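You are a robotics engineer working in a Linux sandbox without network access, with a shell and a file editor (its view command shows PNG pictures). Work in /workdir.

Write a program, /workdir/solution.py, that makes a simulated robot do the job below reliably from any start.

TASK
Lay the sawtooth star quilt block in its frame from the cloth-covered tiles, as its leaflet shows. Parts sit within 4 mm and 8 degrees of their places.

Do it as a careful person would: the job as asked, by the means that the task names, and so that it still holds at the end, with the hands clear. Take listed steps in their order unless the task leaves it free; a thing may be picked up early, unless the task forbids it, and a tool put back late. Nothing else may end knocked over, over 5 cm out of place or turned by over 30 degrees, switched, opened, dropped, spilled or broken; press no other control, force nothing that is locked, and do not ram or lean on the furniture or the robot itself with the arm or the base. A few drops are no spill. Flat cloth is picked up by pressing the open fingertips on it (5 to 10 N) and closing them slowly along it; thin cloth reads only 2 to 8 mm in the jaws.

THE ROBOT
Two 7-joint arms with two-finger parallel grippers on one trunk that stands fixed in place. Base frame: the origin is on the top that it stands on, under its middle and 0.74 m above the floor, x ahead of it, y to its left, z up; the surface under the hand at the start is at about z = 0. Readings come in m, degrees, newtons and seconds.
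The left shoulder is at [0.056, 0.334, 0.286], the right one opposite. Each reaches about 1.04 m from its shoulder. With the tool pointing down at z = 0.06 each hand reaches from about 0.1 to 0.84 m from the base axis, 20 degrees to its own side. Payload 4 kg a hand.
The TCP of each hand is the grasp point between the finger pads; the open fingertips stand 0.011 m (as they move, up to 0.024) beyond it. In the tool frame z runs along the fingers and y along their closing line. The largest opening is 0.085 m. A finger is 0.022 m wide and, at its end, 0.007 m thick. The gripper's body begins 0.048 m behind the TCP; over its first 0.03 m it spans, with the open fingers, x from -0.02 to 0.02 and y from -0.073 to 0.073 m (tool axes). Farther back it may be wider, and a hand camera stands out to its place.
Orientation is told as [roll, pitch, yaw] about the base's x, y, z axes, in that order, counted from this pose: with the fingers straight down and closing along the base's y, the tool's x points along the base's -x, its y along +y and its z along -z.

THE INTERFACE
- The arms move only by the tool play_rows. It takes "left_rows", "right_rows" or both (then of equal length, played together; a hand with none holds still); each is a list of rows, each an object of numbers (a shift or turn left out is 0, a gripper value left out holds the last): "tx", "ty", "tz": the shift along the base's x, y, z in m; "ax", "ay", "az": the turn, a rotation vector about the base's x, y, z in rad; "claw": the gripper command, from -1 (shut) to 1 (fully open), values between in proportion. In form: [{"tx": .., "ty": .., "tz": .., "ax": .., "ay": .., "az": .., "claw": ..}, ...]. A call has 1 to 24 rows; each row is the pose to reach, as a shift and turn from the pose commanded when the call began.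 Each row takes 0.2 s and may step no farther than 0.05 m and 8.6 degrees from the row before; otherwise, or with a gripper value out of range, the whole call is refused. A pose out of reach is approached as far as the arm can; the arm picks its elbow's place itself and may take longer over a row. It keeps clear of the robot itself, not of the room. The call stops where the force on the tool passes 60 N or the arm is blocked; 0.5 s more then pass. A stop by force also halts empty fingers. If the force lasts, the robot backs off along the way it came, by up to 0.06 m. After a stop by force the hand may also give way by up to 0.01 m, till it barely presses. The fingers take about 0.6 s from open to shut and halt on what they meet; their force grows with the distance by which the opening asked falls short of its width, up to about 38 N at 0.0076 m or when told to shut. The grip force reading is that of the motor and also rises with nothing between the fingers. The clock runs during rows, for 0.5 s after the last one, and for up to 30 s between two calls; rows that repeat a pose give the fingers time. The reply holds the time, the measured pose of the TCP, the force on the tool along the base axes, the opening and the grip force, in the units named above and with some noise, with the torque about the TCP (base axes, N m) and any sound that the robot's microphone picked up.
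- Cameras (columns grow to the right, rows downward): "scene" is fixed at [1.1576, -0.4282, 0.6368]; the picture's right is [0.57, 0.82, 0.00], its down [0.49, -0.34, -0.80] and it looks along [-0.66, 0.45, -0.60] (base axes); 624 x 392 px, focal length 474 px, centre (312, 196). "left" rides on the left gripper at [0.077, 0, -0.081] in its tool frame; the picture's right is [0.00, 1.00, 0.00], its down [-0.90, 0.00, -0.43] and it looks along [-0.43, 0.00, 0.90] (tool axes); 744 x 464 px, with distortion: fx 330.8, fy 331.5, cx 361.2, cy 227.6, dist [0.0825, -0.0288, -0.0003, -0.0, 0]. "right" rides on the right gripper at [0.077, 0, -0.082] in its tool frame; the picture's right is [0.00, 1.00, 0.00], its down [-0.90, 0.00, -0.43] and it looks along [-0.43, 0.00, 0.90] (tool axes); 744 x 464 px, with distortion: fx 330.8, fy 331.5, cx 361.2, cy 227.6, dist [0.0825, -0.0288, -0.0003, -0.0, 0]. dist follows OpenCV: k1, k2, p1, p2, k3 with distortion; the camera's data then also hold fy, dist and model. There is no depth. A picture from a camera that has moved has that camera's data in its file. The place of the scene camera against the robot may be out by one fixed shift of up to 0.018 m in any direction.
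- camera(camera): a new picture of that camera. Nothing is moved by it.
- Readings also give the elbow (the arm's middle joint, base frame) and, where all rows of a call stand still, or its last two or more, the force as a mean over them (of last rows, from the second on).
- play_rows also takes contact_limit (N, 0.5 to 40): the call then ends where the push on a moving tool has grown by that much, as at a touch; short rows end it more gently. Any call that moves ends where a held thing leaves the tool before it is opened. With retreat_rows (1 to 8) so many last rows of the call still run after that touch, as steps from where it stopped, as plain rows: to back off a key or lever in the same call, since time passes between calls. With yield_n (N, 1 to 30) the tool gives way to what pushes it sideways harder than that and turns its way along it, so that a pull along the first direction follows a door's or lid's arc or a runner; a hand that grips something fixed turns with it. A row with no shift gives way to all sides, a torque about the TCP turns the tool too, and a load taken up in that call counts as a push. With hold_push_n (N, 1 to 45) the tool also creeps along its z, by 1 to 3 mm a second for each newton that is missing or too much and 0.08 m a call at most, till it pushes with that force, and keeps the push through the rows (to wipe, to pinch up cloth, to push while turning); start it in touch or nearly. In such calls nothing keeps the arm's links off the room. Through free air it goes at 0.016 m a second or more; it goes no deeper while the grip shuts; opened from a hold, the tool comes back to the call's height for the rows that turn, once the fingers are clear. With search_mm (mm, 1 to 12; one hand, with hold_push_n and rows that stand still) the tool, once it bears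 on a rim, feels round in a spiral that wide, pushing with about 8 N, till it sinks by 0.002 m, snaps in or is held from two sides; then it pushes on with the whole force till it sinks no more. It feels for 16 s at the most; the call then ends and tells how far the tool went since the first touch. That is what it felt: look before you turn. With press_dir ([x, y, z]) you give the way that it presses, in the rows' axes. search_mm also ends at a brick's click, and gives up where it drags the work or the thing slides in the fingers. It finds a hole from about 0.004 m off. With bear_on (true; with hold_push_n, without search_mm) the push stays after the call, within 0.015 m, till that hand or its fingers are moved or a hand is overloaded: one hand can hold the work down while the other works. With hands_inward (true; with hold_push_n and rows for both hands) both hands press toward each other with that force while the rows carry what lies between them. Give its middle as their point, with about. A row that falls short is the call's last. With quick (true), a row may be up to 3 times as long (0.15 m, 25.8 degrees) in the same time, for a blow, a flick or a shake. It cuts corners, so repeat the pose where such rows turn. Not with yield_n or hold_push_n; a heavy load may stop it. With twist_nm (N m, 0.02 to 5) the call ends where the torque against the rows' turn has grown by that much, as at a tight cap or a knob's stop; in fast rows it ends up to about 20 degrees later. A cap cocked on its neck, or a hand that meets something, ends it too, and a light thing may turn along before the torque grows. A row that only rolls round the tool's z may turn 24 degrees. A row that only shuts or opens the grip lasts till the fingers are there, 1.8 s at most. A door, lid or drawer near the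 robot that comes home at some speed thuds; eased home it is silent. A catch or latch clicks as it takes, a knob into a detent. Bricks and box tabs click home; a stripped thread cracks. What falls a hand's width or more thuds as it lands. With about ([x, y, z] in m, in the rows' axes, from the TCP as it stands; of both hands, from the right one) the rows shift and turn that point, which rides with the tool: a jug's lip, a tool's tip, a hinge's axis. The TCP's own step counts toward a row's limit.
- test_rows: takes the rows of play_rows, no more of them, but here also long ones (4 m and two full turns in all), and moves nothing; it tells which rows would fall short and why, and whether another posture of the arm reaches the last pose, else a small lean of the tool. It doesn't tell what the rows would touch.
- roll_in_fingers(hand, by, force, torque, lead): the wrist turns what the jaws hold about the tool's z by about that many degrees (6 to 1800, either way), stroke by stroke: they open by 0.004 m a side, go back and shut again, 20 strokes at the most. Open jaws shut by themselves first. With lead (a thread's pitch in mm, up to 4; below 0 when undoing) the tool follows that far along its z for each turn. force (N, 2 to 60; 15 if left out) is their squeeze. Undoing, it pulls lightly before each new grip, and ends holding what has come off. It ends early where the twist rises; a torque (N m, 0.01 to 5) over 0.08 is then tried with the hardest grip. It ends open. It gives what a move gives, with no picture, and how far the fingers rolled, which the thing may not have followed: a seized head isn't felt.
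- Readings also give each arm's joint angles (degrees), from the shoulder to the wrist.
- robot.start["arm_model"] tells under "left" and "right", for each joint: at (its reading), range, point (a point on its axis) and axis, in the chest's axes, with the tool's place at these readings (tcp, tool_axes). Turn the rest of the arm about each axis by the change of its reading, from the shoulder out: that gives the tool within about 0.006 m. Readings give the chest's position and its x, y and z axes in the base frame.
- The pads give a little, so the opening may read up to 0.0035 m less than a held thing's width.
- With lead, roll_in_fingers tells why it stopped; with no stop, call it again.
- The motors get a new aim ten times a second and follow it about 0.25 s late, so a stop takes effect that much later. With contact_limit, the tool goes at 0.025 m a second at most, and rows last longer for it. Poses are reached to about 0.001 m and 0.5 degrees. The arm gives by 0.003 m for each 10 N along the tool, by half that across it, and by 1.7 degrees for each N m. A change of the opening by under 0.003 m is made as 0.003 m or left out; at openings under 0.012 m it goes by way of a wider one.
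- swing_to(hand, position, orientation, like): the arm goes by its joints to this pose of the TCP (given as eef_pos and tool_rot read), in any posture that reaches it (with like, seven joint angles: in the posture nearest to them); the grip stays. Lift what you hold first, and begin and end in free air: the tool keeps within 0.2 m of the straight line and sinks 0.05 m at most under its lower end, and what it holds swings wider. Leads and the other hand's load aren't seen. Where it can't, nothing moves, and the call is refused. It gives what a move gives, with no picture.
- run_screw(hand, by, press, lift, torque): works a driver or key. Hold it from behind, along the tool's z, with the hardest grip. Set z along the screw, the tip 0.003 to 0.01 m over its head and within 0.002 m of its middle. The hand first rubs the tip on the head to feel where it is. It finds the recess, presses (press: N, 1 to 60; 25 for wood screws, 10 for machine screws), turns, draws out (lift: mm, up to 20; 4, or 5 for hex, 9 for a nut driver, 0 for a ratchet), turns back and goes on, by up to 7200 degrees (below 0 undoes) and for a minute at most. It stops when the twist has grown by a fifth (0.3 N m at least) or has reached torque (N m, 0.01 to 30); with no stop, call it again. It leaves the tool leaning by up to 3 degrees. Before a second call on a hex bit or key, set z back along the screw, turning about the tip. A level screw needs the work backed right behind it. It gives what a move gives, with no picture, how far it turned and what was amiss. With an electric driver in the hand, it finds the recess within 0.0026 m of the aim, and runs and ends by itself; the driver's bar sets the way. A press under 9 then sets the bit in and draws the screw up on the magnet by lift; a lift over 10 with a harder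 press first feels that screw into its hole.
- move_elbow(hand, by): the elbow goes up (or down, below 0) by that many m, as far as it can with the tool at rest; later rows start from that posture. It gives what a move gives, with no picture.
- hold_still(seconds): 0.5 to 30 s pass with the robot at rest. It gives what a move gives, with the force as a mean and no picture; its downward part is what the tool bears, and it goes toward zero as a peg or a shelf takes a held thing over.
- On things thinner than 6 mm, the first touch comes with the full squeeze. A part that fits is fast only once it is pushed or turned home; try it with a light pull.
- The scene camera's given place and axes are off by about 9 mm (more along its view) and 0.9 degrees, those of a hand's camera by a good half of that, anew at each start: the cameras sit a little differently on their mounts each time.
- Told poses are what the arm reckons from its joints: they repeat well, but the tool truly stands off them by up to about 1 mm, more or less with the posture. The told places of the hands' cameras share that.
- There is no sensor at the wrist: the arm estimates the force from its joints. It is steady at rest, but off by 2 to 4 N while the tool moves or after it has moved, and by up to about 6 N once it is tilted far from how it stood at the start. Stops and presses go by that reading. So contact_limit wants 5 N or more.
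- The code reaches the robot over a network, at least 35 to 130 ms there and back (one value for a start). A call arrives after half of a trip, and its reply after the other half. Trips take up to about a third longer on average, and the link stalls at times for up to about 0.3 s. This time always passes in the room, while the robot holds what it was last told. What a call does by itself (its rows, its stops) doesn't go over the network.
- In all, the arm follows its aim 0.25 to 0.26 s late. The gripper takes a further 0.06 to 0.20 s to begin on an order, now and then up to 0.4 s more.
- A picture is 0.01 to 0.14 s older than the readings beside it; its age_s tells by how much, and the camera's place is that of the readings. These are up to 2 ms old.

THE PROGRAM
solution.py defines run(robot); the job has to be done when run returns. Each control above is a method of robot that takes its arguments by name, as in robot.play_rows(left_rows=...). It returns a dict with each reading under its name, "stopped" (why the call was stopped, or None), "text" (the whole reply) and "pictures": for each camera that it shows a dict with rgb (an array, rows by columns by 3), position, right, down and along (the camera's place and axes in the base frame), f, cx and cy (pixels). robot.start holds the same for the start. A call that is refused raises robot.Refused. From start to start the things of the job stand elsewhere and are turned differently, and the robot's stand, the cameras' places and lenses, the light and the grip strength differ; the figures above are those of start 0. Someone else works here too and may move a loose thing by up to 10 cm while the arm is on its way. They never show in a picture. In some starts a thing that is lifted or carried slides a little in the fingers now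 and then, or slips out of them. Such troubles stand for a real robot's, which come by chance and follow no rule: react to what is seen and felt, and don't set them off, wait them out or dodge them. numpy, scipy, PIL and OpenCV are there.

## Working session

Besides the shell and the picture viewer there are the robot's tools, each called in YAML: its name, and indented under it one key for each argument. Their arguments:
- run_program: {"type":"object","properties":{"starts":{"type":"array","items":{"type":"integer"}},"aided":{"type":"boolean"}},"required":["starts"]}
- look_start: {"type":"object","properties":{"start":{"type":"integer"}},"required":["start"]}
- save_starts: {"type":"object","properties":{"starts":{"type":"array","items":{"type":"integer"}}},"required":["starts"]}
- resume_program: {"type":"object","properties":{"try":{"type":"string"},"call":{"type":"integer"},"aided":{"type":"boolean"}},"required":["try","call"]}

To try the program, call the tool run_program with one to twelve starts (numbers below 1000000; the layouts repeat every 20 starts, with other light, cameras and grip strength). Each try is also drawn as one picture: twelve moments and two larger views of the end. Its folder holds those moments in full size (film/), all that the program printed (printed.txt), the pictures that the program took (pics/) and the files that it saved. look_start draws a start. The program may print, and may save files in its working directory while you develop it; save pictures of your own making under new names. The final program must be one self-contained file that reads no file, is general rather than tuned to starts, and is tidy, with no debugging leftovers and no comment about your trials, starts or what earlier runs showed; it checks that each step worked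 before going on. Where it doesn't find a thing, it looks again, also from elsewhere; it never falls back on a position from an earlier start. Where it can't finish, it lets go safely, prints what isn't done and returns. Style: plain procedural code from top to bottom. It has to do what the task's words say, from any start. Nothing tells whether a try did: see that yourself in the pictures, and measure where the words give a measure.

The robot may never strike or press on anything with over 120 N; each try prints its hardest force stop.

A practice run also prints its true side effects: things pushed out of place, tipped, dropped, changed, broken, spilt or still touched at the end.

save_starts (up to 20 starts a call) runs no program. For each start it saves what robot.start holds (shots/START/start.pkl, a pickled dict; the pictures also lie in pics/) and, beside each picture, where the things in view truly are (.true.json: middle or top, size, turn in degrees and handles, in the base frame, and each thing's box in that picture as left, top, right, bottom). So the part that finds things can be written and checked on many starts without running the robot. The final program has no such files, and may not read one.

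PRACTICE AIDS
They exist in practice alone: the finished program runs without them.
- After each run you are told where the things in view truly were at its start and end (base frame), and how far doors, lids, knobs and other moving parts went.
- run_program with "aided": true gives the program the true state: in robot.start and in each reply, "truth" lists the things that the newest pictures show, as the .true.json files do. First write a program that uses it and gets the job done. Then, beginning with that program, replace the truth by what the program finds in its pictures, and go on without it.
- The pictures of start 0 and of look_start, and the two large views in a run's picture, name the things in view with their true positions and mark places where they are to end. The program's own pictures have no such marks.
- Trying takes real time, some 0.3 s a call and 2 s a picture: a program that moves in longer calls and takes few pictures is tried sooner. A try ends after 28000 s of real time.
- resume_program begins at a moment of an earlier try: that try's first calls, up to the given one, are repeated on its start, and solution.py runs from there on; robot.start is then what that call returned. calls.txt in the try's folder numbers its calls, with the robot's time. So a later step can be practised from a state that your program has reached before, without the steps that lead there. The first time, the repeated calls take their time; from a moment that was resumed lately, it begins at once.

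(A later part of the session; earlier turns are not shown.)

```bash
cd /workdir && ls && wc -l src/*.py && cat build.sh && cat stage.py
```

```text
base.py
build.sh
cmp53.py
dev.py
dim.py
e1.py
e2.py
e3.py
e4.py
e5.py
e6.py
e7.py
e8.py
e9.py
ed.py
ev.sh
ev2.sh
fin.py
lg.sh
mont.py
pics
replay.py
rp.py
runs
shots
solution.py
src
src_010
src_012
src_013
stage.py
start0
t1.py
t10.py
t11.py
t12.py
t13.py
t14.py
t2.py
t20.py
t21.py
t22.py
t23.py
t24.py
t25.py
t26.py
t27.py
t28.py
t29.py
t3.py
t30.py
t31.py
t32.py
t33.py
t34.py
t35.py
t36.py
t4.py
t40.py
t41.py
t42.py
t43.py
t44.py
t45.py
t46.py
t47.py
t48.py
t5.py
t50.py
t51.py
t52.py
t53.py
t54.py
t55.py
t56.py
t57.py
t6.py
t7.py
t8.py
t9.py
tail.py
truths.txt
v
  176 src/p1_model.py
  686 src/p2_vision.py
  238 src/p3_motion.py
  696 src/p4_task.py
 1796 total
#!/bin/bash
# build.sh [final|stage]
cd /workdir
case "$1" in final) cat src/p*.py;; stage) cat src/p*.py tail.py stage.py;; *) cat src/p*.py tail.py;; esac > solution.py
python -c "import ast;ast.parse(open('solution.py').read())" && wc -l solution.py


# ================================================================ practice only: sets tiles down gently in awkward poses
_plan, _rng = None, None
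_take_one = take_one


def _staged_pose(mode, held):
    """A feasible tool pose that has the held tile just over a random place."""
    for _ in range(400):
        if mode == "over":
            p = placed(room.frame, np.r_[_rng.uniform(-0.088, 0.088, 2), 0])
            R = pointing(_rng.uniform(0, 360), _rng.uniform(0, 20), _rng.uniform(0, 360))
        else:
            if mode == "topple_in":
                p = placed(room.frame, np.r_[_rng.uniform(-0.05, 0.05, 2), 0])
            elif mode == "topple_by":
                p = placed(room.frame, turn(UP, 90 * _rng.integers(4)) @ [_rng.uniform(0.1, 0.15), _rng.uniform(-0.1, 0.1), 0])
            else:
                p = np.r_[_rng.uniform(0.2, 0.85), _rng.uniform(-0.2, 0.17), 0]
                if gap(p, room.frame.p) < 0.15:
                    continue
            R = turn(UP, _rng.uniform(0, 360)) @ turn(EY, _rng.uniform(-60, 60)) @ DOWN
            if not 85 < tilt(R @ held.R) < 115:
                continue
        pose = lifted(tool_pose(p - R @ held.p, R), held, 0.05 if mode in ("over", "topple_in") else 0.012)
        if joint_room(lifted(pose, held, 0.008)) > 6 and joint_room(lifted(pose, held)) > 6 and joint_room(backed_off(pose)) > 6 \
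                and clearance(pose, 0.03, obstacles(pose.p)) > 3 * MM:
            yield pose


def take_one(tiles, slots):
    global _plan, _rng
    if _plan is None:
        _rng = np.random.default_rng(int(abs(camera.felt[2]) * 1e6))
        modes = ["topple", "topple", "topple_by", "topple_in", "over", "over"]
        _plan = {(kind, int(_rng.integers(1, COUNT[kind] + 1))): modes[_rng.integers(6)] for kind in ("blue", "cream", "red", "red", "yellow")}
        L("STAGE PLAN", _plan)
    key = (tiles[0].kind, len(slots))
    if key in _plan:
        mode = _plan[key]
        for tile in sorted(tiles, key=lambda t: gap(t.p, [0.5, -0.1])):
            grasps = possible_grasps(tile, knob_grasps(tile, (0, 10, -10) if mode == "over" else (-55, -45, -40, 40, 45, 55))) if tilt(tile.R) < 20 else []
            if not grasps:
                continue
            del _plan[key]
            if not take_hold(tile, grasps[_rng.integers(min(len(grasps), 12))]):
                return
            move(*(shifted(arm.command, rise * MM * UP) for rise in (4, 14)), lifted(arm.command, arm.held))
            for pose in islice(_staged_pose(mode, arm.held), 8):
                if travel(lifted(pose, arm.held), then=[lifted(pose, arm.held, 0.01)]):
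                    L("STAGE", mode, B(compose(pose, arm.held)))
                    move(lifted(arm.tool, arm.held, -1 * MM), touch=6)
                    let_go(0.03)
                    raise Setback("practice: tile left in an awkward pose (" + mode + ")")
            set_down()
            return
    _take_one(tiles, slots)
```

```bash
cd /workdir && cat src/p1_model.py
```

```text
"""Lays the sawtooth star quilt block in its frame, with the right arm and its hand camera.

Lengths are in metres and angles in degrees. A body (the frame, a tile, the leaflet) has a kind,
a position p and a rotation R; a tile's origin lies in its bottom face, on the axis of its knob.
"""
from itertools import islice, product
from types import SimpleNamespace

import cv2
import numpy as np
from scipy.linalg import block_diag
from scipy.spatial import ConvexHull
from scipy.spatial.transform import Rotation

MM = 0.001
EX, EY, UP = np.eye(3)


# ---------------------------------------------------------------- geometry

def unit(v):
    return v / (np.linalg.norm(v, axis=-1, keepdims=True) + 1e-12)


def turn(axis, degrees):
    return Rotation.from_rotvec(np.multiply(axis, degrees), degrees=True).as_matrix()


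def rotvec(R):
    return Rotation.from_matrix(R).as_rotvec(degrees=True)


def angle(R):
    return np.degrees(np.arccos(np.clip((np.trace(R) - 1) / 2, -1, 1)))


def tilt(R):
    return np.degrees(np.arccos(np.clip(R[2, 2], -1, 1)))


def levelled(R):
    """The nearest rotation whose z axis points up."""
    return turn(unit(np.cross(R[:, 2], UP)), tilt(R)) @ R


def gap(a, b):
    """The distance between two points, seen from above."""
    return np.hypot(a[0] - b[0], a[1] - b[1])


def make_body(kind, p, R):
    return SimpleNamespace(kind=kind, p=np.array(p, float), R=np.array(R, float))


def placed(body, points):
    return points @ body.R.T + body.p


def compose(outer, inner):
    """The body inner, given in the axes of outer, in the axes that outer is given in."""
    return make_body(inner.kind, placed(outer, inner.p), outer.R @ inner.R)


def relative(outer, body):
    return make_body(body.kind, (body.p - outer.p) @ outer.R, outer.R.T @ body.R)


def shifted(body, shift):
    return make_body(body.kind, body.p + shift, body.R)


def corners_of(body):
    return placed(body, CORNERS[body.kind])


def prism(outline, low, high):
    return np.array([[x, y, z] for z in (low, high) for x, y in outline])


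def circle(radius, count=16):
    a = np.arange(count) * 2 * np.pi / count
    return radius * np.c_[np.cos(a), np.sin(a)]


def rim_points(outline, z, spacing):
    """Points along the sides of a level polygon, and the direction of the side at each."""
    points, directions = [], []
    for a, b in zip(outline, np.roll(outline, -1, axis=0)):
        count = int(np.ceil(np.linalg.norm(b - a) / spacing))
        points += [np.r_[a + (b - a) * (i + 0.5) / count, z] for i in range(count)]
        directions += [np.r_[unit(b - a), 0]] * count
    return np.array(points), np.array(directions)


# ---------------------------------------------------------------- the things of the job

PLATE, KNOB_TOP, KNOB_RADIUS, CHAMFER = 8 * MM, 26 * MM, 6.45 * MM, 2 * MM
FRAME_OUTER, FRAME_INNER, FRAME_FLOOR, FRAME_RIM = 92.4 * MM, 76.7 * MM, 7 * MM, 15 * MM
BOARD_HALF, BOARD_TOP = np.array([0.43, 0.14]), 8 * MM
CARD_HALF, CARD_LENGTH, CARD_LEAN, CARD_FOOT, CARD_DEPTH = 0.21, 0.297, 60, 6 * MM, 0.19

SQUARE = np.array([[-1, -1], [1, -1], [1, 1], [-1, 1]], float)
OUTLINE = {
    "blue": SQUARE * 18.6 * MM,
    "cream": (np.array([[-37, 0], [37, 0], [0, 37]]) - [0, 15.3]) * MM,
    "red": (np.array([[0, 0], [36.6, 0], [0, 36.6]]) - 10.7) * MM,
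    "yellow": SQUARE * 37.6 * MM,
}
COUNT = {"blue": 4, "cream": 4, "red": 8, "yellow": 1}
PERIOD = {"blue": 90, "cream": 360, "red": 360, "yellow": 90, "frame": 90}

KNOB = np.r_[prism(circle(KNOB_RADIUS), PLATE, KNOB_TOP - CHAMFER),
             prism(circle(KNOB_RADIUS - CHAMFER), KNOB_TOP - CHAMFER, KNOB_TOP)[16:]]
WALL = prism([(FRAME_INNER, -FRAME_OUTER), (FRAME_OUTER, -FRAME_OUTER),
              (FRAME_OUTER, FRAME_OUTER), (FRAME_INNER, FRAME_OUTER)], 0, FRAME_RIM)
CARD = make_body("card", CARD_FOOT * UP, turn(EX, CARD_LEAN))
CARD_OUTLINE = (SQUARE + [0, 1]) * [CARD_HALF, CARD_LENGTH / 2]

# Each kind is a set of convex solids, given by their corners.
SOLIDS = {kind: [prism(outline, 0, PLATE), KNOB] for kind, outline in OUTLINE.items()}
SOLIDS["frame"] = [WALL @ turn(UP, a).T for a in (0, 90, 180, 270)]
SOLIDS["frame"].append(prism(SQUARE * FRAME_OUTER, 0, FRAME_FLOOR))
SOLIDS["leaflet"] = [np.r_[placed(CARD, np.c_[CARD_OUTLINE, np.zeros(4)]),
                           np.c_[(SQUARE + [0, 1]) * [CARD_HALF, CARD_DEPTH / 2], np.zeros(4)]]]
SOLIDS["board"] = [prism(SQUARE * BOARD_HALF, 0, BOARD_TOP)]
SOLIDS["post"] = [prism(circle(0.06), 0, 0.12), prism(circle(0.045), 0.12, 0.5)]
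CORNERS = {kind: np.vstack(solids) for kind, solids in SOLIDS.items()}
PLANES = {kind: [np.unique(ConvexHull(s).equations.round(6), axis=0) for s in solids]
          for kind, solids in SOLIDS.items()}

# The sharp edges of each kind, as points and directions.
EDGES = {kind: np.hstack([rim_points(outline, z, 2.5 * MM) for z in (0, PLATE)])
         for kind, outline in OUTLINE.items()}
EDGES["frame"] = np.hstack([rim_points(SQUARE * half, z, 4 * MM) for half, z in (
    (FRAME_OUTER, 0), (FRAME_OUTER, FRAME_RIM), (FRAME_INNER, FRAME_RIM))])
EDGES["leaflet"] = np.array(rim_points(CARD_OUTLINE, 0, 4 * MM)) @ CARD.R.T + [[CARD.p], [0 * UP]]


def finger_reach(width):
    """How far the fingertips stand beyond the TCP at this opening."""
    return np.sqrt((57.2 * MM) ** 2 - (width / 2 - 5 * MM) ** 2) - 32.6 * MM


# Points that stand for each kind as an obstacle.
CLOUD = {kind: np.vstack([EDGES[kind][0], SOLIDS[kind][0]] +
                         [rim_points(outline * scale, z, 4 * MM)[0] for z in (0, PLATE) for scale in (0.5, 0.75)])
         for kind, outline in OUTLINE.items()}
KNOB_CLOUD = np.vstack([prism(circle(KNOB_RADIUS), z * MM, (z + 3) * MM) for z in (11, 18)] + [KNOB])
CLOUD = {kind: np.r_[cloud, KNOB_CLOUD] for kind, cloud in CLOUD.items()}
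CLOUD["frame"], CLOUD["leaflet"] = EDGES["frame"][0], EDGES["leaflet"][0]
CLOUD["board"] = rim_points(SQUARE * BOARD_HALF, BOARD_TOP, 5 * MM)[0]
CLOUD["post"] = np.vstack([prism(circle(0.06 if z < 0.12 else 0.045, 24), z, z + 0.01)
                           for z in np.arange(0, 0.5, 0.02)])


def block_slots():
    """The places of the tiles in the frame's axes, in the leaflet's order.

    A slot's snug pose lies a little toward the frame's walls, which leaves room for later tiles.
    """
    cell = 38 * MM
    inradius = cell * (1 - np.sqrt(0.5))
    quarter = [("blue", -1.5 * cell, -1.5 * cell, 0, (-0.9, -0.9)),
               ("cream", 0, -2 * cell + np.sqrt(2) * inradius, 0, (0, -1.0)),
               ("red", inradius - cell, -inradius - cell, -90, (-0.7, -1.4)),
               ("red", cell - inradius, -inradius - cell, 180, (0.7, -1.4))]
    slots = []
    for kind, x, y, yaw, nudge in quarter + [("yellow", 0, 0, 0, (0, 0))]:
        for side in (0,) if kind == "yellow" else (0, 90, 180, 270):
            slot = make_body(kind, turn(UP, side) @ [x, y, FRAME_FLOOR], turn(UP, side + yaw))
            slot.snug = shifted(slot, turn(UP, side) @ [*nudge, 0] * MM)
            slots.append(slot)
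    return slots


SLOTS = block_slots()
```

```bash
cd /workdir && cat src/p2_vision.py | sed -n 1,360p
```

```text
# ---------------------------------------------------------------- pictures

FELT, LIGHT, GREEN, BROWN, RED, BLUE, YELLOW, WOOD, PALE, DARK, UNSEEN = range(11)
CLOTH = {"blue": [BLUE], "cream": [PALE, WOOD], "red": [RED], "yellow": [YELLOW]}

# How much each colour speaks for a surface.
LIKENESS = {
    #                    felt light green brown red  blue yellow wood pale dark unseen
    "blue":   np.float32([-.6, -.2, -1., -1., -1., 1.0, -1., -.6, 0.5, 0.1, 0]),
    "cream":  np.float32([-.8, 0.2, -1., 0.3, -.5, -.7, -1., 0.7, 1.0, 0.0, 0]),
    "red":    np.float32([-1., -1., -1., -.3, 1.0, -1., -1., -.7, -.8, 0.1, 0]),
    "yellow": np.float32([-1., -.7, -1., -.3, -1., -1., 1.0, 0.3, 0.2, 0.1, 0]),
    "knob":   np.float32([-1., -.4, -1., 0.1, -.7, -1., 0.0, 1.3, 0.4, 0.0, 0]),
    "frame":  np.float32([-1., -1., -1., 1.0, 0.0, 0.0, 0.0, 0.0, 0.0, 0.3, 0]),
    "board":  np.float32([1.0, 1.0, -1., 0.0, 0.0, 0.0, 0.0, 0.0, 0.0, 0.0, 0]),
    "paper":  np.float32([0.6, 0.8, -1., 1.0, 0.6, 0.6, 0.6, 1.0, 1.0, 0.3, 0]),
    "table":  np.float32([0.0, 0.0, 1.0, -.5, 0.0, 0.0, 0.0, -.5, -1., 0.0, 0]),
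}
# The mean likeness of a tile that is seen well.
GOOD_AGREEMENT = {"blue": 0.6, "cream": 0.66, "red": 0.68, "yellow": 0.68}

# What is learnt about the camera in this run: the felt's colour and the error of its mount.
camera = SimpleNamespace(felt=None, shift=np.zeros(3), twist=np.eye(3))

# What is known of the room. The tiles are those lying about or laid, without the one in the hand.
# Also noted: the grasps that have failed, and whether something may have shifted the tiles in the frame.
room = SimpleNamespace(table=None, board=None, leaflet=None, frame=None, tiles=[], failed=[], disturbed=False,
                       post=make_body("post", np.zeros(3), np.eye(3)))


def chroma(rgb):
    """Log red/green, log blue/green and log green of each pixel."""
    r, g, b = np.log(cv2.GaussianBlur(rgb.astype(np.float32), (0, 0), 0.9) + 4).transpose(2, 0, 1)
    return np.array([r - g, b - g, g])


def felt_colour(rgb):
    """The commonest near-grey colour of a picture of the board."""
    pixels = chroma(rgb).reshape(3, -1).T
    pixels = pixels[pixels[:, 2] > np.percentile(pixels[:, 2], 35)]
    grey = np.array([0.0, -0.05, 0.0])
    for radius in (0.2, 0.12, 0.07, 0.04, 0.03):
        near = pixels[np.abs(pixels[:, :2] - grey[:2]).max(axis=1) < radius]
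        grey = np.median(near, axis=0)
    return np.r_[grey[:2], np.percentile(near[:, 2], 70)]


def colour_labels(rgb):
    """Names each pixel's colour, judged against the felt's."""
    raw_a, raw_b, level = chroma(rgb)
    a, b = raw_a - camera.felt[0], raw_b - camera.felt[1]
    grey = level[(np.abs(a) < 0.025) & (np.abs(b) < 0.03) & (np.abs(level - camera.felt[2]) < 0.4)]
    felt = camera.felt[2]
    if grey.size > 8000:
        felt = np.clip(np.percentile(grey, 70), felt - 0.12, felt + 0.12)
    white = max(min(np.log(240), felt + 0.28), np.percentile(level, 99.95))
    pale = level - felt > min(0.3, 0.68 * (white - felt))
    # What is burnt out has lost the light's colour cast.
    burnt = np.clip((level - white + 0.14) / 0.07, 0, 1) * pale
    a, b, level = a + camera.felt[0] * burnt, b + camera.felt[1] * burnt, level - felt
    rules = [(RED, (a > 0.27) & (b > 0.02 - 0.3 * a)),
             (DARK, level < -1.5),
             (YELLOW, (b < -0.28 - 0.7 * a) & (a > -0.08)),
             (GREEN, (a < -0.07) & (b < -0.04)),
             (BLUE, (b > 0.06) & (a < -0.02) & (raw_b > np.where(level > 0.05, 0.02, -0.1))),
             (BROWN, (a > 0.05) & (a + b > 0.01) & (a + level < 0.25)),
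             (WOOD, (a > 0.03) & (a - b > 0.27)),
             (PALE, pale | ((a > 0.025) & (a - b > 0.08))),
             (LIGHT, level > 0.07)]
    return np.select([rule for _, rule in rules], [name for name, _ in rules], FELT).astype(np.uint8)


def develop(raw, tool_p, tool_R, width):
    """Turns a hand camera's picture into an undistorted one with a colour label for each pixel."""
    K = np.array([[raw["f"], 0, raw["cx"]], [0, raw["fy"], raw["cy"]], [0, 0, 1]])
    rows, columns = raw["rgb"].shape[:2]
    u, v = cv2.initUndistortRectifyMap(K, np.array(raw["dist"]), None, K, (columns, rows), cv2.CV_32FC1)
    rgb = cv2.remap(raw["rgb"], u, v, cv2.INTER_CUBIC, borderMode=cv2.BORDER_REPLICATE)
    if camera.felt is None:
        camera.felt = felt_colour(rgb)
    colours = colour_labels(rgb)
    colours[(u < 2) | (v < 2) | (u > columns - 3) | (v > rows - 3)] = UNSEEN
    picture = SimpleNamespace(rgb=rgb, colours=colours, K=K, told_p=np.array(raw["position"]),
                              told_R=np.c_[raw["right"], raw["down"], raw["along"]],
                              tool=make_body("tool", tool_p, tool_R), width=width)
    aim(picture)
    return picture


def aim(picture):
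    """Sets the picture's corrected camera pose and blanks out the fingers."""
    picture.p = picture.told_p + picture.told_R @ camera.shift
    picture.R = picture.told_R @ camera.twist
    picture.labels = picture.colours.copy()
    inner, tip = picture.width / 2, finger_reach(picture.width)
    pad = [(12 * MM, inner - 0.7 * MM, inner + 8 * MM, tip + 1 * MM),
           (12 * MM, inner - 0.7 * MM, inner + 16 * MM, tip - 38 * MM)]
    links = [(15 * MM, inner - 1 * MM, inner + 24 * MM, tip - 36 * MM), (22 * MM, 0, 75 * MM, -48 * MM)]
    for side in (-1, 1):
        for part in (pad, links):
            corners = [(x, side * y, z) for half, *ys, z in part for x in (-half, half) for y in ys]
            paint(picture.labels, project(picture, placed(picture.tool, np.array(corners))), UNSEEN)


def paint(image, corners, value):
    hull = cv2.convexHull(np.round(np.clip(corners, -2e4, 2e4) * 8).astype(np.int32))
    cv2.fillConvexPoly(image, hull, value, shift=3)


def project(picture, points):
    local = (points - picture.p) @ picture.R
    return local[..., :2] / np.maximum(local[..., 2:], 0.01) * picture.K.diagonal()[:2] + picture.K[:2, 2]


def rays(picture, pixels):
    flat = (pixels - picture.K[:2, 2]) / picture.K.diagonal()[:2]
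    return np.concatenate([flat, np.ones_like(flat[..., :1])], axis=-1) @ picture.R.T


def labels_at(labels, pixels):
    u, v = np.moveaxis(np.round(pixels).astype(int), -1, 0)
    inside = (u >= 0) & (v >= 0) & (u < labels.shape[1]) & (v < labels.shape[0])
    return np.where(inside, labels[v * inside, u * inside], UNSEEN)


def labels_without(picture, bodies, sought=None):
    """The picture's labels with the given bodies blanked out; of the frame, only its walls.

    The strong colour of a sought kind of tile stays where it shows in front of the frame or of other kinds.
    """
    mask = np.zeros_like(picture.labels)
    for body in sorted(bodies, key=lambda body: body.kind in (sought, "leaflet")):
        for solid in SOLIDS[body.kind][:4]:
            corners = placed(body, solid)
            if body.kind == "leaflet" or ((corners - picture.p) @ picture.R[:, 2]).min() > 0.01:
                paint(mask, project(picture, corners), 2 if body.kind in (sought, "leaflet") else 1)
    mask = cv2.dilate(mask, np.ones((3, 3)))
    in_front = np.isin(picture.labels, [colour for colour in CLOTH.get(sought, []) if colour != WOOD])
    return np.where(mask > in_front, UNSEEN, picture.labels)


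def hidden(points, eye, body, grow):
    """Which points the body hides from the eye; grow is a margin for each of its solids."""
    start, end = (points - body.p) @ body.R, (eye - body.p) @ body.R
    result = np.zeros(len(points), bool)
    for planes, margin in zip(PLANES[body.kind], np.resize(grow, len(PLANES[body.kind]))):
        slope = (end - start) @ planes[:, :3].T + 1e-12
        t = (margin - start @ planes[:, :3].T - planes[:, 3]) / slope
        result |= np.where(slope < 0, t, 0).max(axis=1) < np.where(slope > 0, t, 1).min(axis=1)
    return result


def in_sight(points, picture, others):
    """Which points lie in the picture, clear of the fingers and of the other bodies."""
    seen = labels_at(picture.labels, project(picture, points)) != UNSEEN
    middle = points.mean(axis=0)
    for other in others:
        if other.kind not in OUTLINE:
            seen &= ~hidden(points, picture.p, other, -1.5 * MM)
        elif np.linalg.norm(np.cross(other.p - middle, unit(picture.p - middle))) < 0.2:
            seen &= ~hidden(points, picture.p, other, [-0.8 * MM, 1.5 * MM])
    return seen


# ---------------------------------------------------------------- fitting a body to its edges

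def knob_outline(eye):
    """Points and directions along the outline of a knob, for an eye in the tile's axes."""
    bearing = turn(UP, np.degrees(np.arctan2(eye[1], eye[0])))
    steep = np.hypot(eye[0], eye[1]) < eye[2] - KNOB_TOP
    around = np.c_[circle(1, 16), np.zeros(16)]
    around = around if steep else around[around[:, 0] * (eye[2] - KNOB_TOP) < -1e-6]
    inset = 0 if steep or eye[2] < 0 else CHAMFER
    points = list(around * (KNOB_RADIUS - inset) + UP * (KNOB_TOP - CHAMFER + inset))
    directions = list(np.cross(UP, around))
    if np.hypot(eye[0], eye[1]) > 0.25 * abs(eye[2]):
        for z in np.linspace(PLATE + 2 * MM, KNOB_TOP - 4 * MM, 6):
            points += [[0, -KNOB_RADIUS, z], [0, KNOB_RADIUS, z]]
            directions += [UP, UP]
    return np.reshape(points, (-1, 3)) @ bearing.T, np.reshape(directions, (-1, 3)) @ bearing.T


def visible_edges(body, picture, others):
    """The body's edge points in view: their places, their directions, and which are the knob's."""
    points, directions = EDGES[body.kind]
    eye = (picture.p - body.p) @ body.R
    margins = [-0.05 * MM, 1.2 * MM] if body.kind in OUTLINE else -0.05 * MM
    seen = ~hidden(placed(body, points), picture.p, body, margins)
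    gripped = picture.width < 15 * MM and np.linalg.norm(body.p - picture.tool.p) < 0.05 and body.kind in OUTLINE
    if body.kind != "leaflet" and not gripped:
        # The foot of a wall that is seen nearly edge-on can't be told from its top.
        top = FRAME_RIM if body.kind == "frame" else PLATE if eye[2] > 0 else 0
        wall = np.abs(np.sum(np.cross(directions, UP) * unit(eye - points), axis=1) * (points[:, 2] - top))
        seen &= (points[:, 2] == top) | (wall * picture.K[0, 0] / np.linalg.norm(eye) > 3.5)
    on_knob = np.zeros(len(points), bool)
    if body.kind in OUTLINE:
        knob, along = knob_outline(eye)
        points, directions = np.r_[points, knob], np.r_[directions, along]
        seen = np.r_[seen, ~hidden(placed(body, knob), picture.p, body, [1 * MM, -1])]
        on_knob = np.r_[on_knob, np.ones(len(knob), bool)]
    if gripped:
        # In the hand's shadow only the outline shows, not the edges that have the tile itself behind them.
        behind = placed(body, points + 0.1 * (points - eye))
        seen &= ~hidden(behind, picture.p, body, -0.2 * MM) | (on_knob & (points[:, :2] @ eye[:2] < 0))
    seen &= in_sight(placed(body, points), picture, others)
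    return points[seen], directions[seen], on_knob[seen]


def measure_edges(body, picture, others, reach):
    """Looks for each edge point up to reach pixels from where it is expected.

    Returns the points that were found, for each the plane through the camera in which it must lie
    (its normal, in the camera's axes, scaled to pixels), and how many points were looked for.
    """
    points, directions, on_knob = visible_edges(body, picture, others)
    if len(points) == 0:
        return points, points, 0
    world = placed(body, points)
    pixels = project(picture, world)
    along = unit(project(picture, world + 0.1 * MM * directions @ body.R.T) - pixels)
    across = along[:, ::-1] * [1, -1]
    inner = np.where(on_knob[:, None], UP * (KNOB_TOP - 4 * MM), UP * PLATE / 2)
    across *= np.where(np.sum((pixels - project(picture, placed(body, inner))) * across, 1) < 0, -1, 1)[:, None]

    steps = np.arange(-reach - 1.5, reach + 1.6, 0.5)
    line = pixels[:, None] + steps[:, None] * across[:, None]
    profile = sum(cv2.remap(picture.rgb, np.float32(line + side * along[:, None]), None, cv2.INTER_CUBIC)
                  .astype(float) for side in (-1.5, -0.5, 0.5, 1.5)) / 4
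    change = profile[:, :-3] - profile[:, 3:]
    contrast = np.linalg.norm(change, axis=2)
    if body.kind == "red" and tilt(body.R) < 40:
        # A bright neighbour would outshine the dark cloth, whose edge is where the redness falls.
        contrast = np.where(on_knob[:, None], contrast, 1.4 * np.maximum(change @ [1, -1, 0], 0))
    steps, line = steps[:-3] + 0.75, line[:, :-3] + 0.75 * across[:, None]

    weight = np.exp(-0.5 * (steps / reach) ** 2) * np.ones_like(contrast)
    if body.kind in OUTLINE:
        within = labels_at(picture.labels, line - 2 * across[:, None])
        likeness = np.where(on_knob[:, None], LIKENESS["knob"][within], LIKENESS[body.kind][within])
        weight *= np.clip(0.8 + 0.6 * likeness, 0.2, 1)
    peaks = np.zeros_like(contrast, bool)
    peaks[:, 1:-1] = (contrast[:, 1:-1] >= contrast[:, :-2]) & (contrast[:, 1:-1] > contrast[:, 2:])
    strength = contrast * weight * peaks
    row, best = np.arange(len(points)), np.clip(strength.argmax(axis=1), 1, len(steps) - 2)
    before, peak, after = (contrast[row, best + i] for i in (-1, 0, 1))
    offset = steps[best] + 0.25 * (before - after) / np.minimum(before - 2 * peak + after, -1e-6)
    found = strength[row, best] > np.clip(profile.max(axis=2).mean(axis=1) / 14, 4, 7)

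    marks = pixels + offset[:, None] * across
    normals = unit(np.cross(rays(picture, marks), rays(picture, marks + along)))
    scale = picture.K[0, 0] / ((world - picture.p) @ picture.R[:, 2])
    return points[found], (normals * scale[:, None] @ picture.R)[found], len(points)


def fit(body, pictures, others, slack, reaches=(5, 3, 2), mount_slack=None, axes=np.eye(3)):
    """Moves the body until its edges match the pictures; returns the share of edge points that do.

    slack tells how far the body may be from its present pose, along the axes and about them.
    With mount_slack, the camera's place on the hand is corrected as well.
    """
    p0, R0 = body.p.copy(), body.R.copy()
    basis = block_diag(axes, axes, np.eye(6))
    stiffness = basis / np.r_[slack, [1e-7] * 6 if mount_slack is None else mount_slack] ** 2 @ basis.T
    share = 0.0
    for reach in reaches:
        slopes, errors, sought = [], [], 0
        for picture in pictures:
            points, normals, count = measure_edges(body, picture, others, reach)
            arms = points @ body.R.T
            local, pull = (arms + body.p - picture.p) @ picture.R, normals @ picture.R.T
            slopes.append(np.c_[pull, np.radians(np.cross(arms, pull)),
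                                -normals, -np.radians(np.cross(local, normals))])
            errors.append(np.sum(local * normals, axis=1))
            sought += count
        if sought < 8:
            return 0.0
        J, error = np.vstack(slopes), np.concatenate(errors)
        drift, step = np.r_[body.p - p0, rotvec(body.R @ R0.T), np.zeros(6)], np.zeros(12)
        for spread in np.geomspace(reach, reach / 4, 8):
            weight = 1 / (1 + ((error + J @ step) / spread) ** 2) ** 2
            step = -np.linalg.solve(J.T * weight @ J + stiffness, J.T * weight @ error + stiffness @ drift)
        body.p, body.R = body.p + step[:3], turn(step[3:6], 1) @ body.R
        if mount_slack is not None:
            camera.shift, camera.twist = camera.shift + camera.twist @ step[6:9], camera.twist @ turn(step[9:], 1)
            for picture in pictures:
                aim(picture)
        share = np.sum(np.abs(error + J @ step) < np.maximum(0.9, 0.4 * MM * np.linalg.norm(J[:, :3], axis=1))) / sought
    return share


def slack_of(shift, lift, lean, yaw):
    return np.array([shift * MM, shift * MM, lift * MM, lean, lean, yaw])


FLAT_SLACK = slack_of(2, 0.01, 0.01, 4)


# ---------------------------------------------------------------- finding bodies

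def ground_grid(centre, half, cell, z):
    xs, ys = (centre[i] + np.arange(-round(half[i] / cell), round(half[i] / cell) + 1) * cell for i in (0, 1))
    return np.stack([*np.meshgrid(xs, ys), np.full((len(ys), len(xs)), z)], axis=-1)


def match_outline(kind, picture, labels, centre, span, rotations, foot):
    """Slides the body's silhouette over the labels, within span of centre, for each rotation.

    Returns (score, body) for each rotation, the best first. The body's lowest corner is at foot.
    """
    size = np.linalg.norm(CORNERS[kind], axis=1).max()
    cell, level = size / (40 if kind == "frame" else 22), foot + PLATE
    obliquity = gap(picture.p, centre) / (picture.p[2] - level)
    half = int((size + 1.2 * KNOB_TOP * min(obliquity, 1.5)) / cell) + 2
    grid = ground_grid(centre, [span + half * cell] * 2, cell, level)
    seen = labels_at(labels, project(picture, grid))
    scores = np.dstack([LIKENESS[kind][seen], LIKENESS["knob"][seen]])
    results = []
    for R in rotations:
        body = make_body(kind, [centre[0], centre[1], foot - (CORNERS[kind] @ R[2]).min()], R)
        body.p[:2] -= R[:2, 2] * PLATE
        template = np.zeros((2 * half + 1, 2 * half + 1, 2), np.float32)
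        parts = [(CORNERS[kind], (1, 0))] if kind == "frame" else list(zip(SOLIDS[kind], [(1, 0), (0, 1)]))
        for corners, value in parts if (picture.p - body.p) @ R[:, 2] > PLATE else parts[::-1]:
            sight = placed(body, corners) - picture.p
            shadow = picture.p[:2] + sight[:, :2] * (level - picture.p[2]) / sight[:, 2:]
            paint(template, (shadow - centre[:2]) / cell + half, value)
        _, score, _, (i, j) = cv2.minMaxLoc(cv2.matchTemplate(scores, template, cv2.TM_CCORR))
        body.p[:2] += grid[j + half, i + half, :2] - centre[:2]
        results.append((score, body))
    return sorted(results, key=lambda result: -result[0])


def find_frame(picture, centre, span):
    """The frame as one picture shows it, or None."""
    for width, step in ((span, 6), (0.02, 2)):
        rotations = [turn(UP, a) for a in range(-45, 45, step)]
        frame = match_outline("frame", picture, picture.labels, centre, width, rotations, BOARD_TOP)[0][1]
        centre = frame.p
    rim = placed(frame, rim_points(SQUARE * (FRAME_OUTER + FRAME_INNER) / 2, FRAME_RIM, 5 * MM)[0])
    seen = labels_at(picture.labels, project(picture, rim))
    return frame if np.sum(seen == BROWN) > max(30, 0.55 * np.sum(seen != UNSEEN)) else None


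def calibrate(frame, pictures):
    """Corrects the camera's place on the hand from pictures of the frame from several sides."""
    corners = prism(SQUARE * FRAME_OUTER, 0, FRAME_RIM)[4:]
    slopes, errors = [], []
    for picture in pictures:
        seen = find_frame(picture, frame.p, 0.05)
        if seen is None:
            continue
        fit(seen, [picture], [], slack_of(8, 12, 1, 3), (16, 12, 8, 5, 3))
        seen.R = nearest_twin("frame", seen.R, frame.R)
        for lever, found in zip(corners @ frame.R.T, placed(seen, corners)):
            local = (lever + frame.p - picture.p) @ picture.R
            for normal in np.cross(unit(found - picture.p), [EX, EY]):
                own = normal @ picture.R
                slopes.append(np.r_[normal[:2], np.radians(np.cross(lever, normal)[2]),
```

```bash
cd /workdir && cat src/p2_vision.py | sed -n 360,700p
```

```text
                slopes.append(np.r_[normal[:2], np.radians(np.cross(lever, normal)[2]),
                                    -own, -np.radians(np.cross(local, own))])
                errors.append(local @ own)
    if len(errors) < 24:
        return False
    damping = 0.5 * MM / np.array([1, 1, 90, 0.01, 0.01, 0.01, 1, 1, 1])
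    step = np.linalg.lstsq(np.r_[slopes, np.diag(damping)], -np.r_[errors, np.zeros(9)], rcond=None)[0]
    frame.p[:2] += step[:2]
    frame.R = turn(UP, step[2]) @ frame.R
    camera.shift, camera.twist = camera.shift + camera.twist @ step[3:6], camera.twist @ turn(step[6:], 1)
    for picture in pictures:
        aim(picture)
    return fit(frame, pictures, [], slack_of(5, 0.01, 0.01, 2), (6, 4, 3, 2, 2), slack_of(5, 5, 1, 1)) > 0.55


def nearest_twin(kind, R, reference):
    """Among the rotations in which the body looks the same as in R, the one nearest to reference."""
    return min((R @ turn(UP, a) for a in range(0, 360, PERIOD[kind])), key=lambda T: angle(T.T @ reference))


def best_level_pose(kind, marks, pictures, guesses):
    """The upright pose in which most marks (points, surface) show their surface's colours.

    Its quality is the mean likeness of the marks that are in view.
    """
    def scores(poses):
        total = np.zeros(len(poses))
        turns = Rotation.from_euler("z", poses[:, 2], degrees=True).as_matrix()
        for points, surface in marks:
            world = points @ turns.transpose(0, 2, 1) + (poses * [1, 1, 0])[:, None]
            for picture in pictures:
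                total += LIKENESS[surface][labels_at(picture.labels, project(picture, world))].sum(axis=1)
        return total

    poses = np.stack(np.meshgrid(*guesses), axis=-1).reshape(-1, 3)
    around = np.stack(np.meshgrid(*[np.arange(-2, 3)] * 3), axis=-1).reshape(-1, 3)
    for scale in (1, 1, 0.5, 0.5, 0.25, 0.25, 0.12, 0.06):
        poses = poses[scores(poses).argmax()] + around * scale * [0.01, 0.01, 2]
    value = scores(poses)
    x, y, yaw = poses[value >= value.max() - 1].mean(axis=0)
    body = make_body(kind, [x, y, 0], turn(UP, yaw))
    in_view = sum(np.sum(labels_at(picture.labels, project(picture, placed(body, points))) != UNSEEN)
                  for points, _ in marks for picture in pictures)
    body.quality = value.max() / max(in_view, 200)
    return body


def find_table(pictures):
    """The outline of the green table top."""
    grid = ground_grid([0.5, 0], [0.75, 0.7], 0.01, 0)
    seen = np.array([labels_at(picture.labels, project(picture, grid)) for picture in pictures])
    green = np.uint8(np.sum(seen == GREEN, axis=0) > 0.6 * np.sum(seen != UNSEEN, axis=0))
    green = cv2.morphologyEx(green, cv2.MORPH_OPEN, np.ones((5, 5)))
    return cv2.convexHull(np.float32(grid[green > 0][:, :2]))


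def find_board(pictures, frame):
    margins = np.array([2, 6, 12, 25]) * MM
    inside = np.vstack([rim_points(SQUARE * (BOARD_HALF - m), BOARD_TOP, 0.04)[0] for m in margins])
    outside = np.vstack([rim_points(SQUARE * (BOARD_HALF + m), BOARD_TOP, 0.04)[0] for m in margins])
    offsets = np.arange(-0.12, 0.121, 0.03)
    return best_level_pose("board", [(inside, "board"), (outside, "table")], pictures,
                           [frame.p[0] + offsets, frame.p[1] + offsets, np.arange(-15, 16, 5)])


def find_leaflet(pictures, board):
    """The leaflet stands along the board's left side and faces it."""
    across, card, table = np.linspace(-0.9, 0.9, 12) * CARD_HALF, [], []
    for margin in np.array([2, 6, 12, 22]) * MM:
        card += [(x, margin, 0) for x in across]
        table += [(x, 3 * MM - margin, 0) for x in across]
        card += [(side * (CARD_HALF - margin), y, 0) for side in (-1, 1) for y in (0.01, 0.03, 0.05, 0.07)]
        table += [placed(CARD, np.array([side * (CARD_HALF + margin), y, 0]))
                  for side in (-1, 1) for y in (0.01, 0.03, 0.05, 0.07)]
    marks = [(placed(CARD, np.array(card)), "paper"), (np.array(table), "table")]
    leaflet = best_level_pose("leaflet", marks, pictures, [
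        board.p[0] + np.arange(-0.3, 0.31, 0.03), board.p[1] + np.arange(0.14, 0.3, 0.012), np.arange(-20, 21, 4)])
    fit(leaflet, pictures, [], slack_of(4, 0.01, 0.01, 1), (6, 4, 2))
    return leaflet


def surface_points(kind):
    """Points on a tile's plate with the normals there, and the same for its knob, whose normals are left at 0."""
    outline = OUTLINE[kind]
    face = np.vstack([rim_points(outline * scale, 0, 4 * MM)[0] for scale in (0.9, 0.7)])
    side, along = rim_points(outline, PLATE / 2, 4 * MM)
    normals = np.r_[np.tile(-UP, (len(face), 1)), np.tile(UP, (len(face), 1)), np.cross(along, UP)]
    knob = np.r_[prism(circle(KNOB_RADIUS, 10), 14 * MM, 20 * MM), prism(circle(3 * MM, 6), KNOB_TOP, KNOB_TOP)]
    return (np.r_[face, face + PLATE * UP, side], normals), (knob, 0 * knob)


SURFACE = {kind: surface_points(kind) for kind in OUTLINE}
# Rounds of ever smaller trial shifts and turns.
SEARCH_STEPS = np.random.default_rng(0).normal(size=(9, 90, 6)) * np.geomspace(1, 0.2, 9)[:, None, None]


def likeness_at(surface, p, R):
    """The likeness of the colours to a tile's surface in this pose: the frame's brown light turns shaded blue grey."""
    likeness = LIKENESS[surface].copy()
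    if surface == "blue" and tilt(R) > 40 and gap(p, room.frame.p) < FRAME_OUTER:
        likeness[FELT] = 0.4
    return likeness


def agreement(tile, picture, others):
    """How well the picture's colours match the tile (-1 to 1), and the share of it that is in view."""
    total, seen_area, area = 0.0, 0.0, 0.0
    sight = unit((picture.p - tile.p) @ tile.R)
    for (points, normals), surface in zip(SURFACE[tile.kind], (tile.kind, "knob")):
        world = placed(tile, points)
        weight = np.where(normals.any(axis=1), np.maximum(normals @ sight, 0), 0.7)
        weight *= ~hidden(world, picture.p, tile, -0.3 * MM)
        seen = weight * in_sight(world, picture, others)
        total += likeness_at(surface, tile.p, tile.R)[labels_at(picture.labels, project(picture, world))] @ seen
        seen_area, area = seen_area + seen.sum(), area + weight.sum()
    return total / max(seen_area, 1), seen_area / area


def views_of(tile, pictures, others, most=4):
    """The nearest pictures that have most of the tile in view."""
    near = sorted((p for p in pictures if np.linalg.norm(p.p - tile.p) < 0.55),
                  key=lambda p: np.linalg.norm(p.p - tile.p))
    return [p for p in near if agreement(tile, p, others)[1] > 0.55][:most]


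def tile_rotations(kind, leans):
    """Rotations that cover all ways for a tile to lie with its knob at these angles to the vertical."""
    period = PERIOD[kind]
    for lean in leans:
        if lean == 0:
            yield from (turn(UP, a) for a in range(0, period, 10))
        else:
            for heading in range(0, 360, 45 if lean < 30 else 24):
                for spin in range(0, period, 15 if lean < 30 else 22):
                    yield turn(UP, heading) @ turn(EX, lean) @ turn(UP, spin)


def depths(points, body):
    """How far each point lies outside the body; below 0, inside."""
    own = (points - body.p) @ body.R
    return np.min([(own @ planes[:, :3].T + planes[:, 3]).max(axis=1) for planes in PLANES[body.kind]], axis=0)


def cuts_into(tile, other):
    rim = placed(tile, rim_points(OUTLINE[tile.kind], PLATE / 2, 4 * MM)[0])
    return gap(tile.p, other.p) < 0.15 and np.sum(depths(rim, other) < -2.8 * MM) > 2


def ground_height(p):
    """The height of what lies under a point: the frame's floor, the board or the table."""
    if np.all(np.abs((p - room.frame.p) @ room.frame.R)[:2] < FRAME_INNER):
        return BOARD_TOP + FRAME_FLOOR
    return BOARD_TOP if np.all(np.abs((p - room.board.p) @ room.board.R)[:2] < BOARD_HALF) else 0.0


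def laid_flat(tile, way=UP):
    """The tile flat on the ground, to which it comes along this way."""
    return make_body(tile.kind, tile.p + way * (ground_height(tile.p) - tile.p[2]) / way[2], levelled(tile.R))


def rate(tile, pictures, others, slack):
    """Fits the tile to the pictures and notes how well it matches them, from 0 to 1."""
    share = fit(tile, pictures, others, slack, (3, 2))
    sight = unit(np.mean([picture.p for picture in pictures], axis=0) - tile.p)
    if tilt(tile.R) < 9:
        flat = laid_flat(tile, sight)
        flat_share = fit(flat, pictures, others, FLAT_SLACK, (3, 2))
        nearly_flat = tilt(tile.R) < 4 and abs(flat.p[2] - tile.p[2]) < 5 * MM
        if flat_share > share - (0.25 if nearly_flat else 0.06):
            tile.p, tile.R, share = flat.p, flat.R, flat_share
    # A tile that all but touches the ground rests on it.
    height = min(corner[2] - ground_height(corner) for corner in corners_of(tile))
    if abs(height) < 3.5 * MM:
        tile.p = tile.p - sight * height / sight[2]
    colours, in_view = np.transpose([agreement(tile, picture, others) for picture in pictures])
    resting = -4 * MM < corners_of(tile)[:, 2].min() < 0.045 and on_table(tile.p)
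    resting &= tilt(tile.R) < 165
    colours = np.clip(colours.mean() / GOOD_AGREEMENT[tile.kind], 0, 1)
    tile.quality = share * colours * min(1, in_view.max() / 0.6) * resting
    tile.quality *= 0.6 if any(cuts_into(tile, other) for other in others) else 1
    tile.views = pictures


def refit(tile, picture, others):
    """Corrects a tile's place from one close picture, which tells little of its height and its tilt."""
    slack = FLAT_SLACK if tilt(tile.R) < 1 else slack_of(2, 0.25, 1.5, 4)
    farther = shifted(tile, 0)
    fit(farther, [picture], others, slack, (8, 5))
    for guess in (tile, farther):
        rate(guess, [picture], others, slack)
    if farther.quality > tile.quality:
        vars(tile).update(vars(farther))


def colour_merit(kind, places, turns, views):
    """How well a tile keeps within its colours, for each of many poses. The views are (picture, labels)."""
    merit = np.zeros(len(places))
    for (points, _), own, other, weight in zip(SURFACE[kind], (kind, "knob"), ("knob", kind), (0.75, 0.25)):
        # The plate may hide the knob, and the knob the plate.
        likeness = np.maximum(likeness_at(own, places[0], turns[0]), np.where(LIKENESS[other] < 1, -1, 0.4))
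        world = points[::2] @ turns.transpose(0, 2, 1) + places[:, None]
        for picture, labels in views:
            merit += weight * likeness[labels_at(labels, project(picture, world))].mean(axis=1)
    return merit


def refined_by_colour(tile, views):
    """The pose near the tile's that keeps best within its colours and above the ground, with its merit."""
    p, R, ground = tile.p, tile.R, min(map(ground_height, corners_of(tile)[:4]))
    for steps in SEARCH_STEPS:
        places, turns = p + 3 * MM * steps[:, :3], turn(steps[:, 3:], 9) @ R
        height = (turns[:, 2] @ CORNERS[tile.kind].T).min(axis=1) + places[:, 2] - ground
        merit = colour_merit(tile.kind, places, turns, views) - np.maximum(4 * height, -60 * height)
        step = steps[np.argsort(-merit)[:6]].mean(axis=0)
        p, R = p + 3 * MM * step[:3], turn(step[3:], 9) @ R
    return merit.max(), make_body(tile.kind, p, R)


def distinct(tiles, degrees, most):
    """The first few of the tiles whose rotations differ from each other."""
    kept = []
    for tile in tiles:
        if all(angle(nearest_twin(tile.kind, tile.R, other.R).T @ other.R) > degrees for other in kept):
            kept.append(tile)
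            if len(kept) == most:
                break
    return kept


def likely_poses(kind, spot, pictures, others, leans):
    """The poses in which a tile at this spot suits the colours of all pictures best, the likeliest first."""
    picture, radius = spot.picture, np.linalg.norm(OUTLINE[kind], axis=1).max()
    views = [(picture, labels_without(picture, others, kind))]
    scores, tiles = zip(*match_outline(kind, *views[0], spot.p, 0.7 * radius,
                                       tile_rotations(kind, leans), spot.p[2] - PLATE))
    views += [(view, labels_without(view, others, kind))
              for view in views_of(tiles[0], pictures, []) if view is not picture]
    # Each match is tried at several heights along its line of sight; over the frame it may lie on other tiles.
    rises = np.arange(-4, 28 if gap(spot.p, room.frame.p) < 1.5 * FRAME_OUTER else 5, 4) * MM
    sight = (picture.p - tiles[0].p) / (picture.p[2] - tiles[0].p[2])
    places, turns = np.array([tile.p for tile in tiles]), np.array([tile.R for tile in tiles])
    merit = np.array([colour_merit(kind, places + rise * sight, turns, views[1:]) - 3 * abs(rise) for rise in rises])
    order = np.argsort(-merit.max(axis=0) - np.array(scores) / max(scores[0], 1))[:200]
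    tiles = [shifted(tiles[i], rises[merit[:, i].argmax()] * sight) for i in order]
    if len(views) == 1 or max(leans) == 0:
        return distinct(tiles, 25, 3 if max(leans) < 30 else 10)
    refined = [refined_by_colour(tile, views) for tile in distinct(tiles, 25, 6 if max(leans) < 30 else 20)]
    return distinct([tile for _, tile in sorted(refined, key=lambda entry: -entry[0])], 12, 4)


def identify(kind, spot, pictures, others, leans):
    """The tile that fits best at a spot of its colour."""
    reach, tiles = round(2 + 2.5 * MM * spot.picture.K[0, 0] / np.linalg.norm(spot.picture.p - spot.p)), []
    for tile in likely_poses(kind, spot, pictures, others, leans):
        views = views_of(tile, pictures, others) or [spot.picture]
        if len(views) == 1 or max(leans) == 0:
            fit(tile, [spot.picture], others, slack_of(4, 3, 8, 10), (reach, reach, 3))
            views = views_of(tile, pictures, others) or [spot.picture]
        fit(tile, views, others, slack_of(4, 4, 10, 10), (7, 5, 4))
        rate(tile, views, others, slack_of(3, 3, 8, 8))
        tile.quality *= 0.75 if tilt(tile.R) > 100 and len(views) == 1 else 1
        tiles.append(tile)
        if tile.quality > 0.86 and len(views) > 1:
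            break
    return max(tiles, key=lambda tile: tile.quality)


def on_table(point):
    """Whether the point lies within the table top that the pictures have shown."""
    return cv2.pointPolygonTest(room.table, (point[0], point[1]), True) > 0.012


def colour_spots(kind, picture, bodies):
    """Places on the table where the picture has a tile's worth of the kind's colour."""
    labels = labels_without(picture, bodies, kind)
    mask = np.uint8(np.isin(labels, CLOTH[kind]))
    mask = cv2.morphologyEx(mask, cv2.MORPH_OPEN, np.ones((2, 2)))
    mask = cv2.morphologyEx(mask, cv2.MORPH_CLOSE, np.ones((7, 7)))
    thickness = cv2.distanceTransform(mask, cv2.DIST_L2, 3)
    _, parts, stats, centres = cv2.connectedComponentsWithStats(np.uint8(thickness > 2.2))
    for i in np.flatnonzero(stats[1:, cv2.CC_STAT_AREA] > 20) + 1:
        ray = rays(picture, centres[i])
        for top in (BOARD_TOP + FRAME_RIM, BOARD_TOP / 2 + PLATE):
            depth = (top - picture.p[2]) / min(ray[2], -1e-6)
            point, pixel = picture.p + ray * depth, depth / picture.K[0, 0]
            if np.abs((point - room.frame.p) @ room.frame.R)[:2].max() < FRAME_OUTER:
                break
        if depth > 0.5 or not on_table(point):
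            continue
        part = cv2.dilate(np.uint8(parts == i), np.ones((5, 5)))
        size = part.sum() * pixel ** 2 / cv2.contourArea(np.float32(OUTLINE[kind]))
        cut_off = np.mean(picture.labels[cv2.dilate(part, np.ones((11, 11))) > part] == UNSEEN)
        if 0.25 < size < 5 and thickness[parts == i].max() * pixel > 3.5 * MM:
            cost = np.linalg.norm(ray) * depth + cut_off + 0.1 * max(0, 0.8 - size)
            yield SimpleNamespace(picture=picture, p=point, cost=cost)


def find_tiles(kind, wanted, pictures, bodies):
    """Up to so many tiles of a kind that the pictures show besides the known bodies, best first."""
    sure, doubtful = [], []
    for leans in ((0,), (20,), (45, 70, 90, 108), (128, 152)):
        spots = [spot for picture in pictures for spot in colour_spots(kind, picture, bodies + sure)]
        tried = []
        for spot in sorted(spots, key=lambda spot: spot.cost):
            if len(sure) == wanted or len(tried) == 2 * wanted + 8:
                break
            if sum(gap(spot.p, p) < 0.03 for p in tried) >= 2 or any(covers(tile, spot) for tile in sure):
                continue
            tile = identify(kind, spot, pictures, bodies + sure, leans)
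            convincing = tile.quality > (0.7 if len(tile.views) > 1 else 0.8)
            if convincing and not any(same_place(tile, other) for other in sure):
                sure.append(tile)
            else:
                tried.append(spot.p)
                doubtful.append(tile)
    for tile in sorted(doubtful, key=lambda tile: -tile.quality * min(len(tile.views), 1.5)):
        if len(sure) < wanted and tile.quality > 0.4 and not any(same_place(tile, other) for other in sure):
            sure.append(tile)
    return sure


def covers(tile, spot):
    return hidden(spot.p[None] - 0.05 * unit(spot.picture.p - spot.p), spot.picture.p, tile, 2 * MM)[0]


def same_place(a, b):
    return np.linalg.norm(placed(a, PLATE * UP) - placed(b, PLATE * UP)) < 0.018
```

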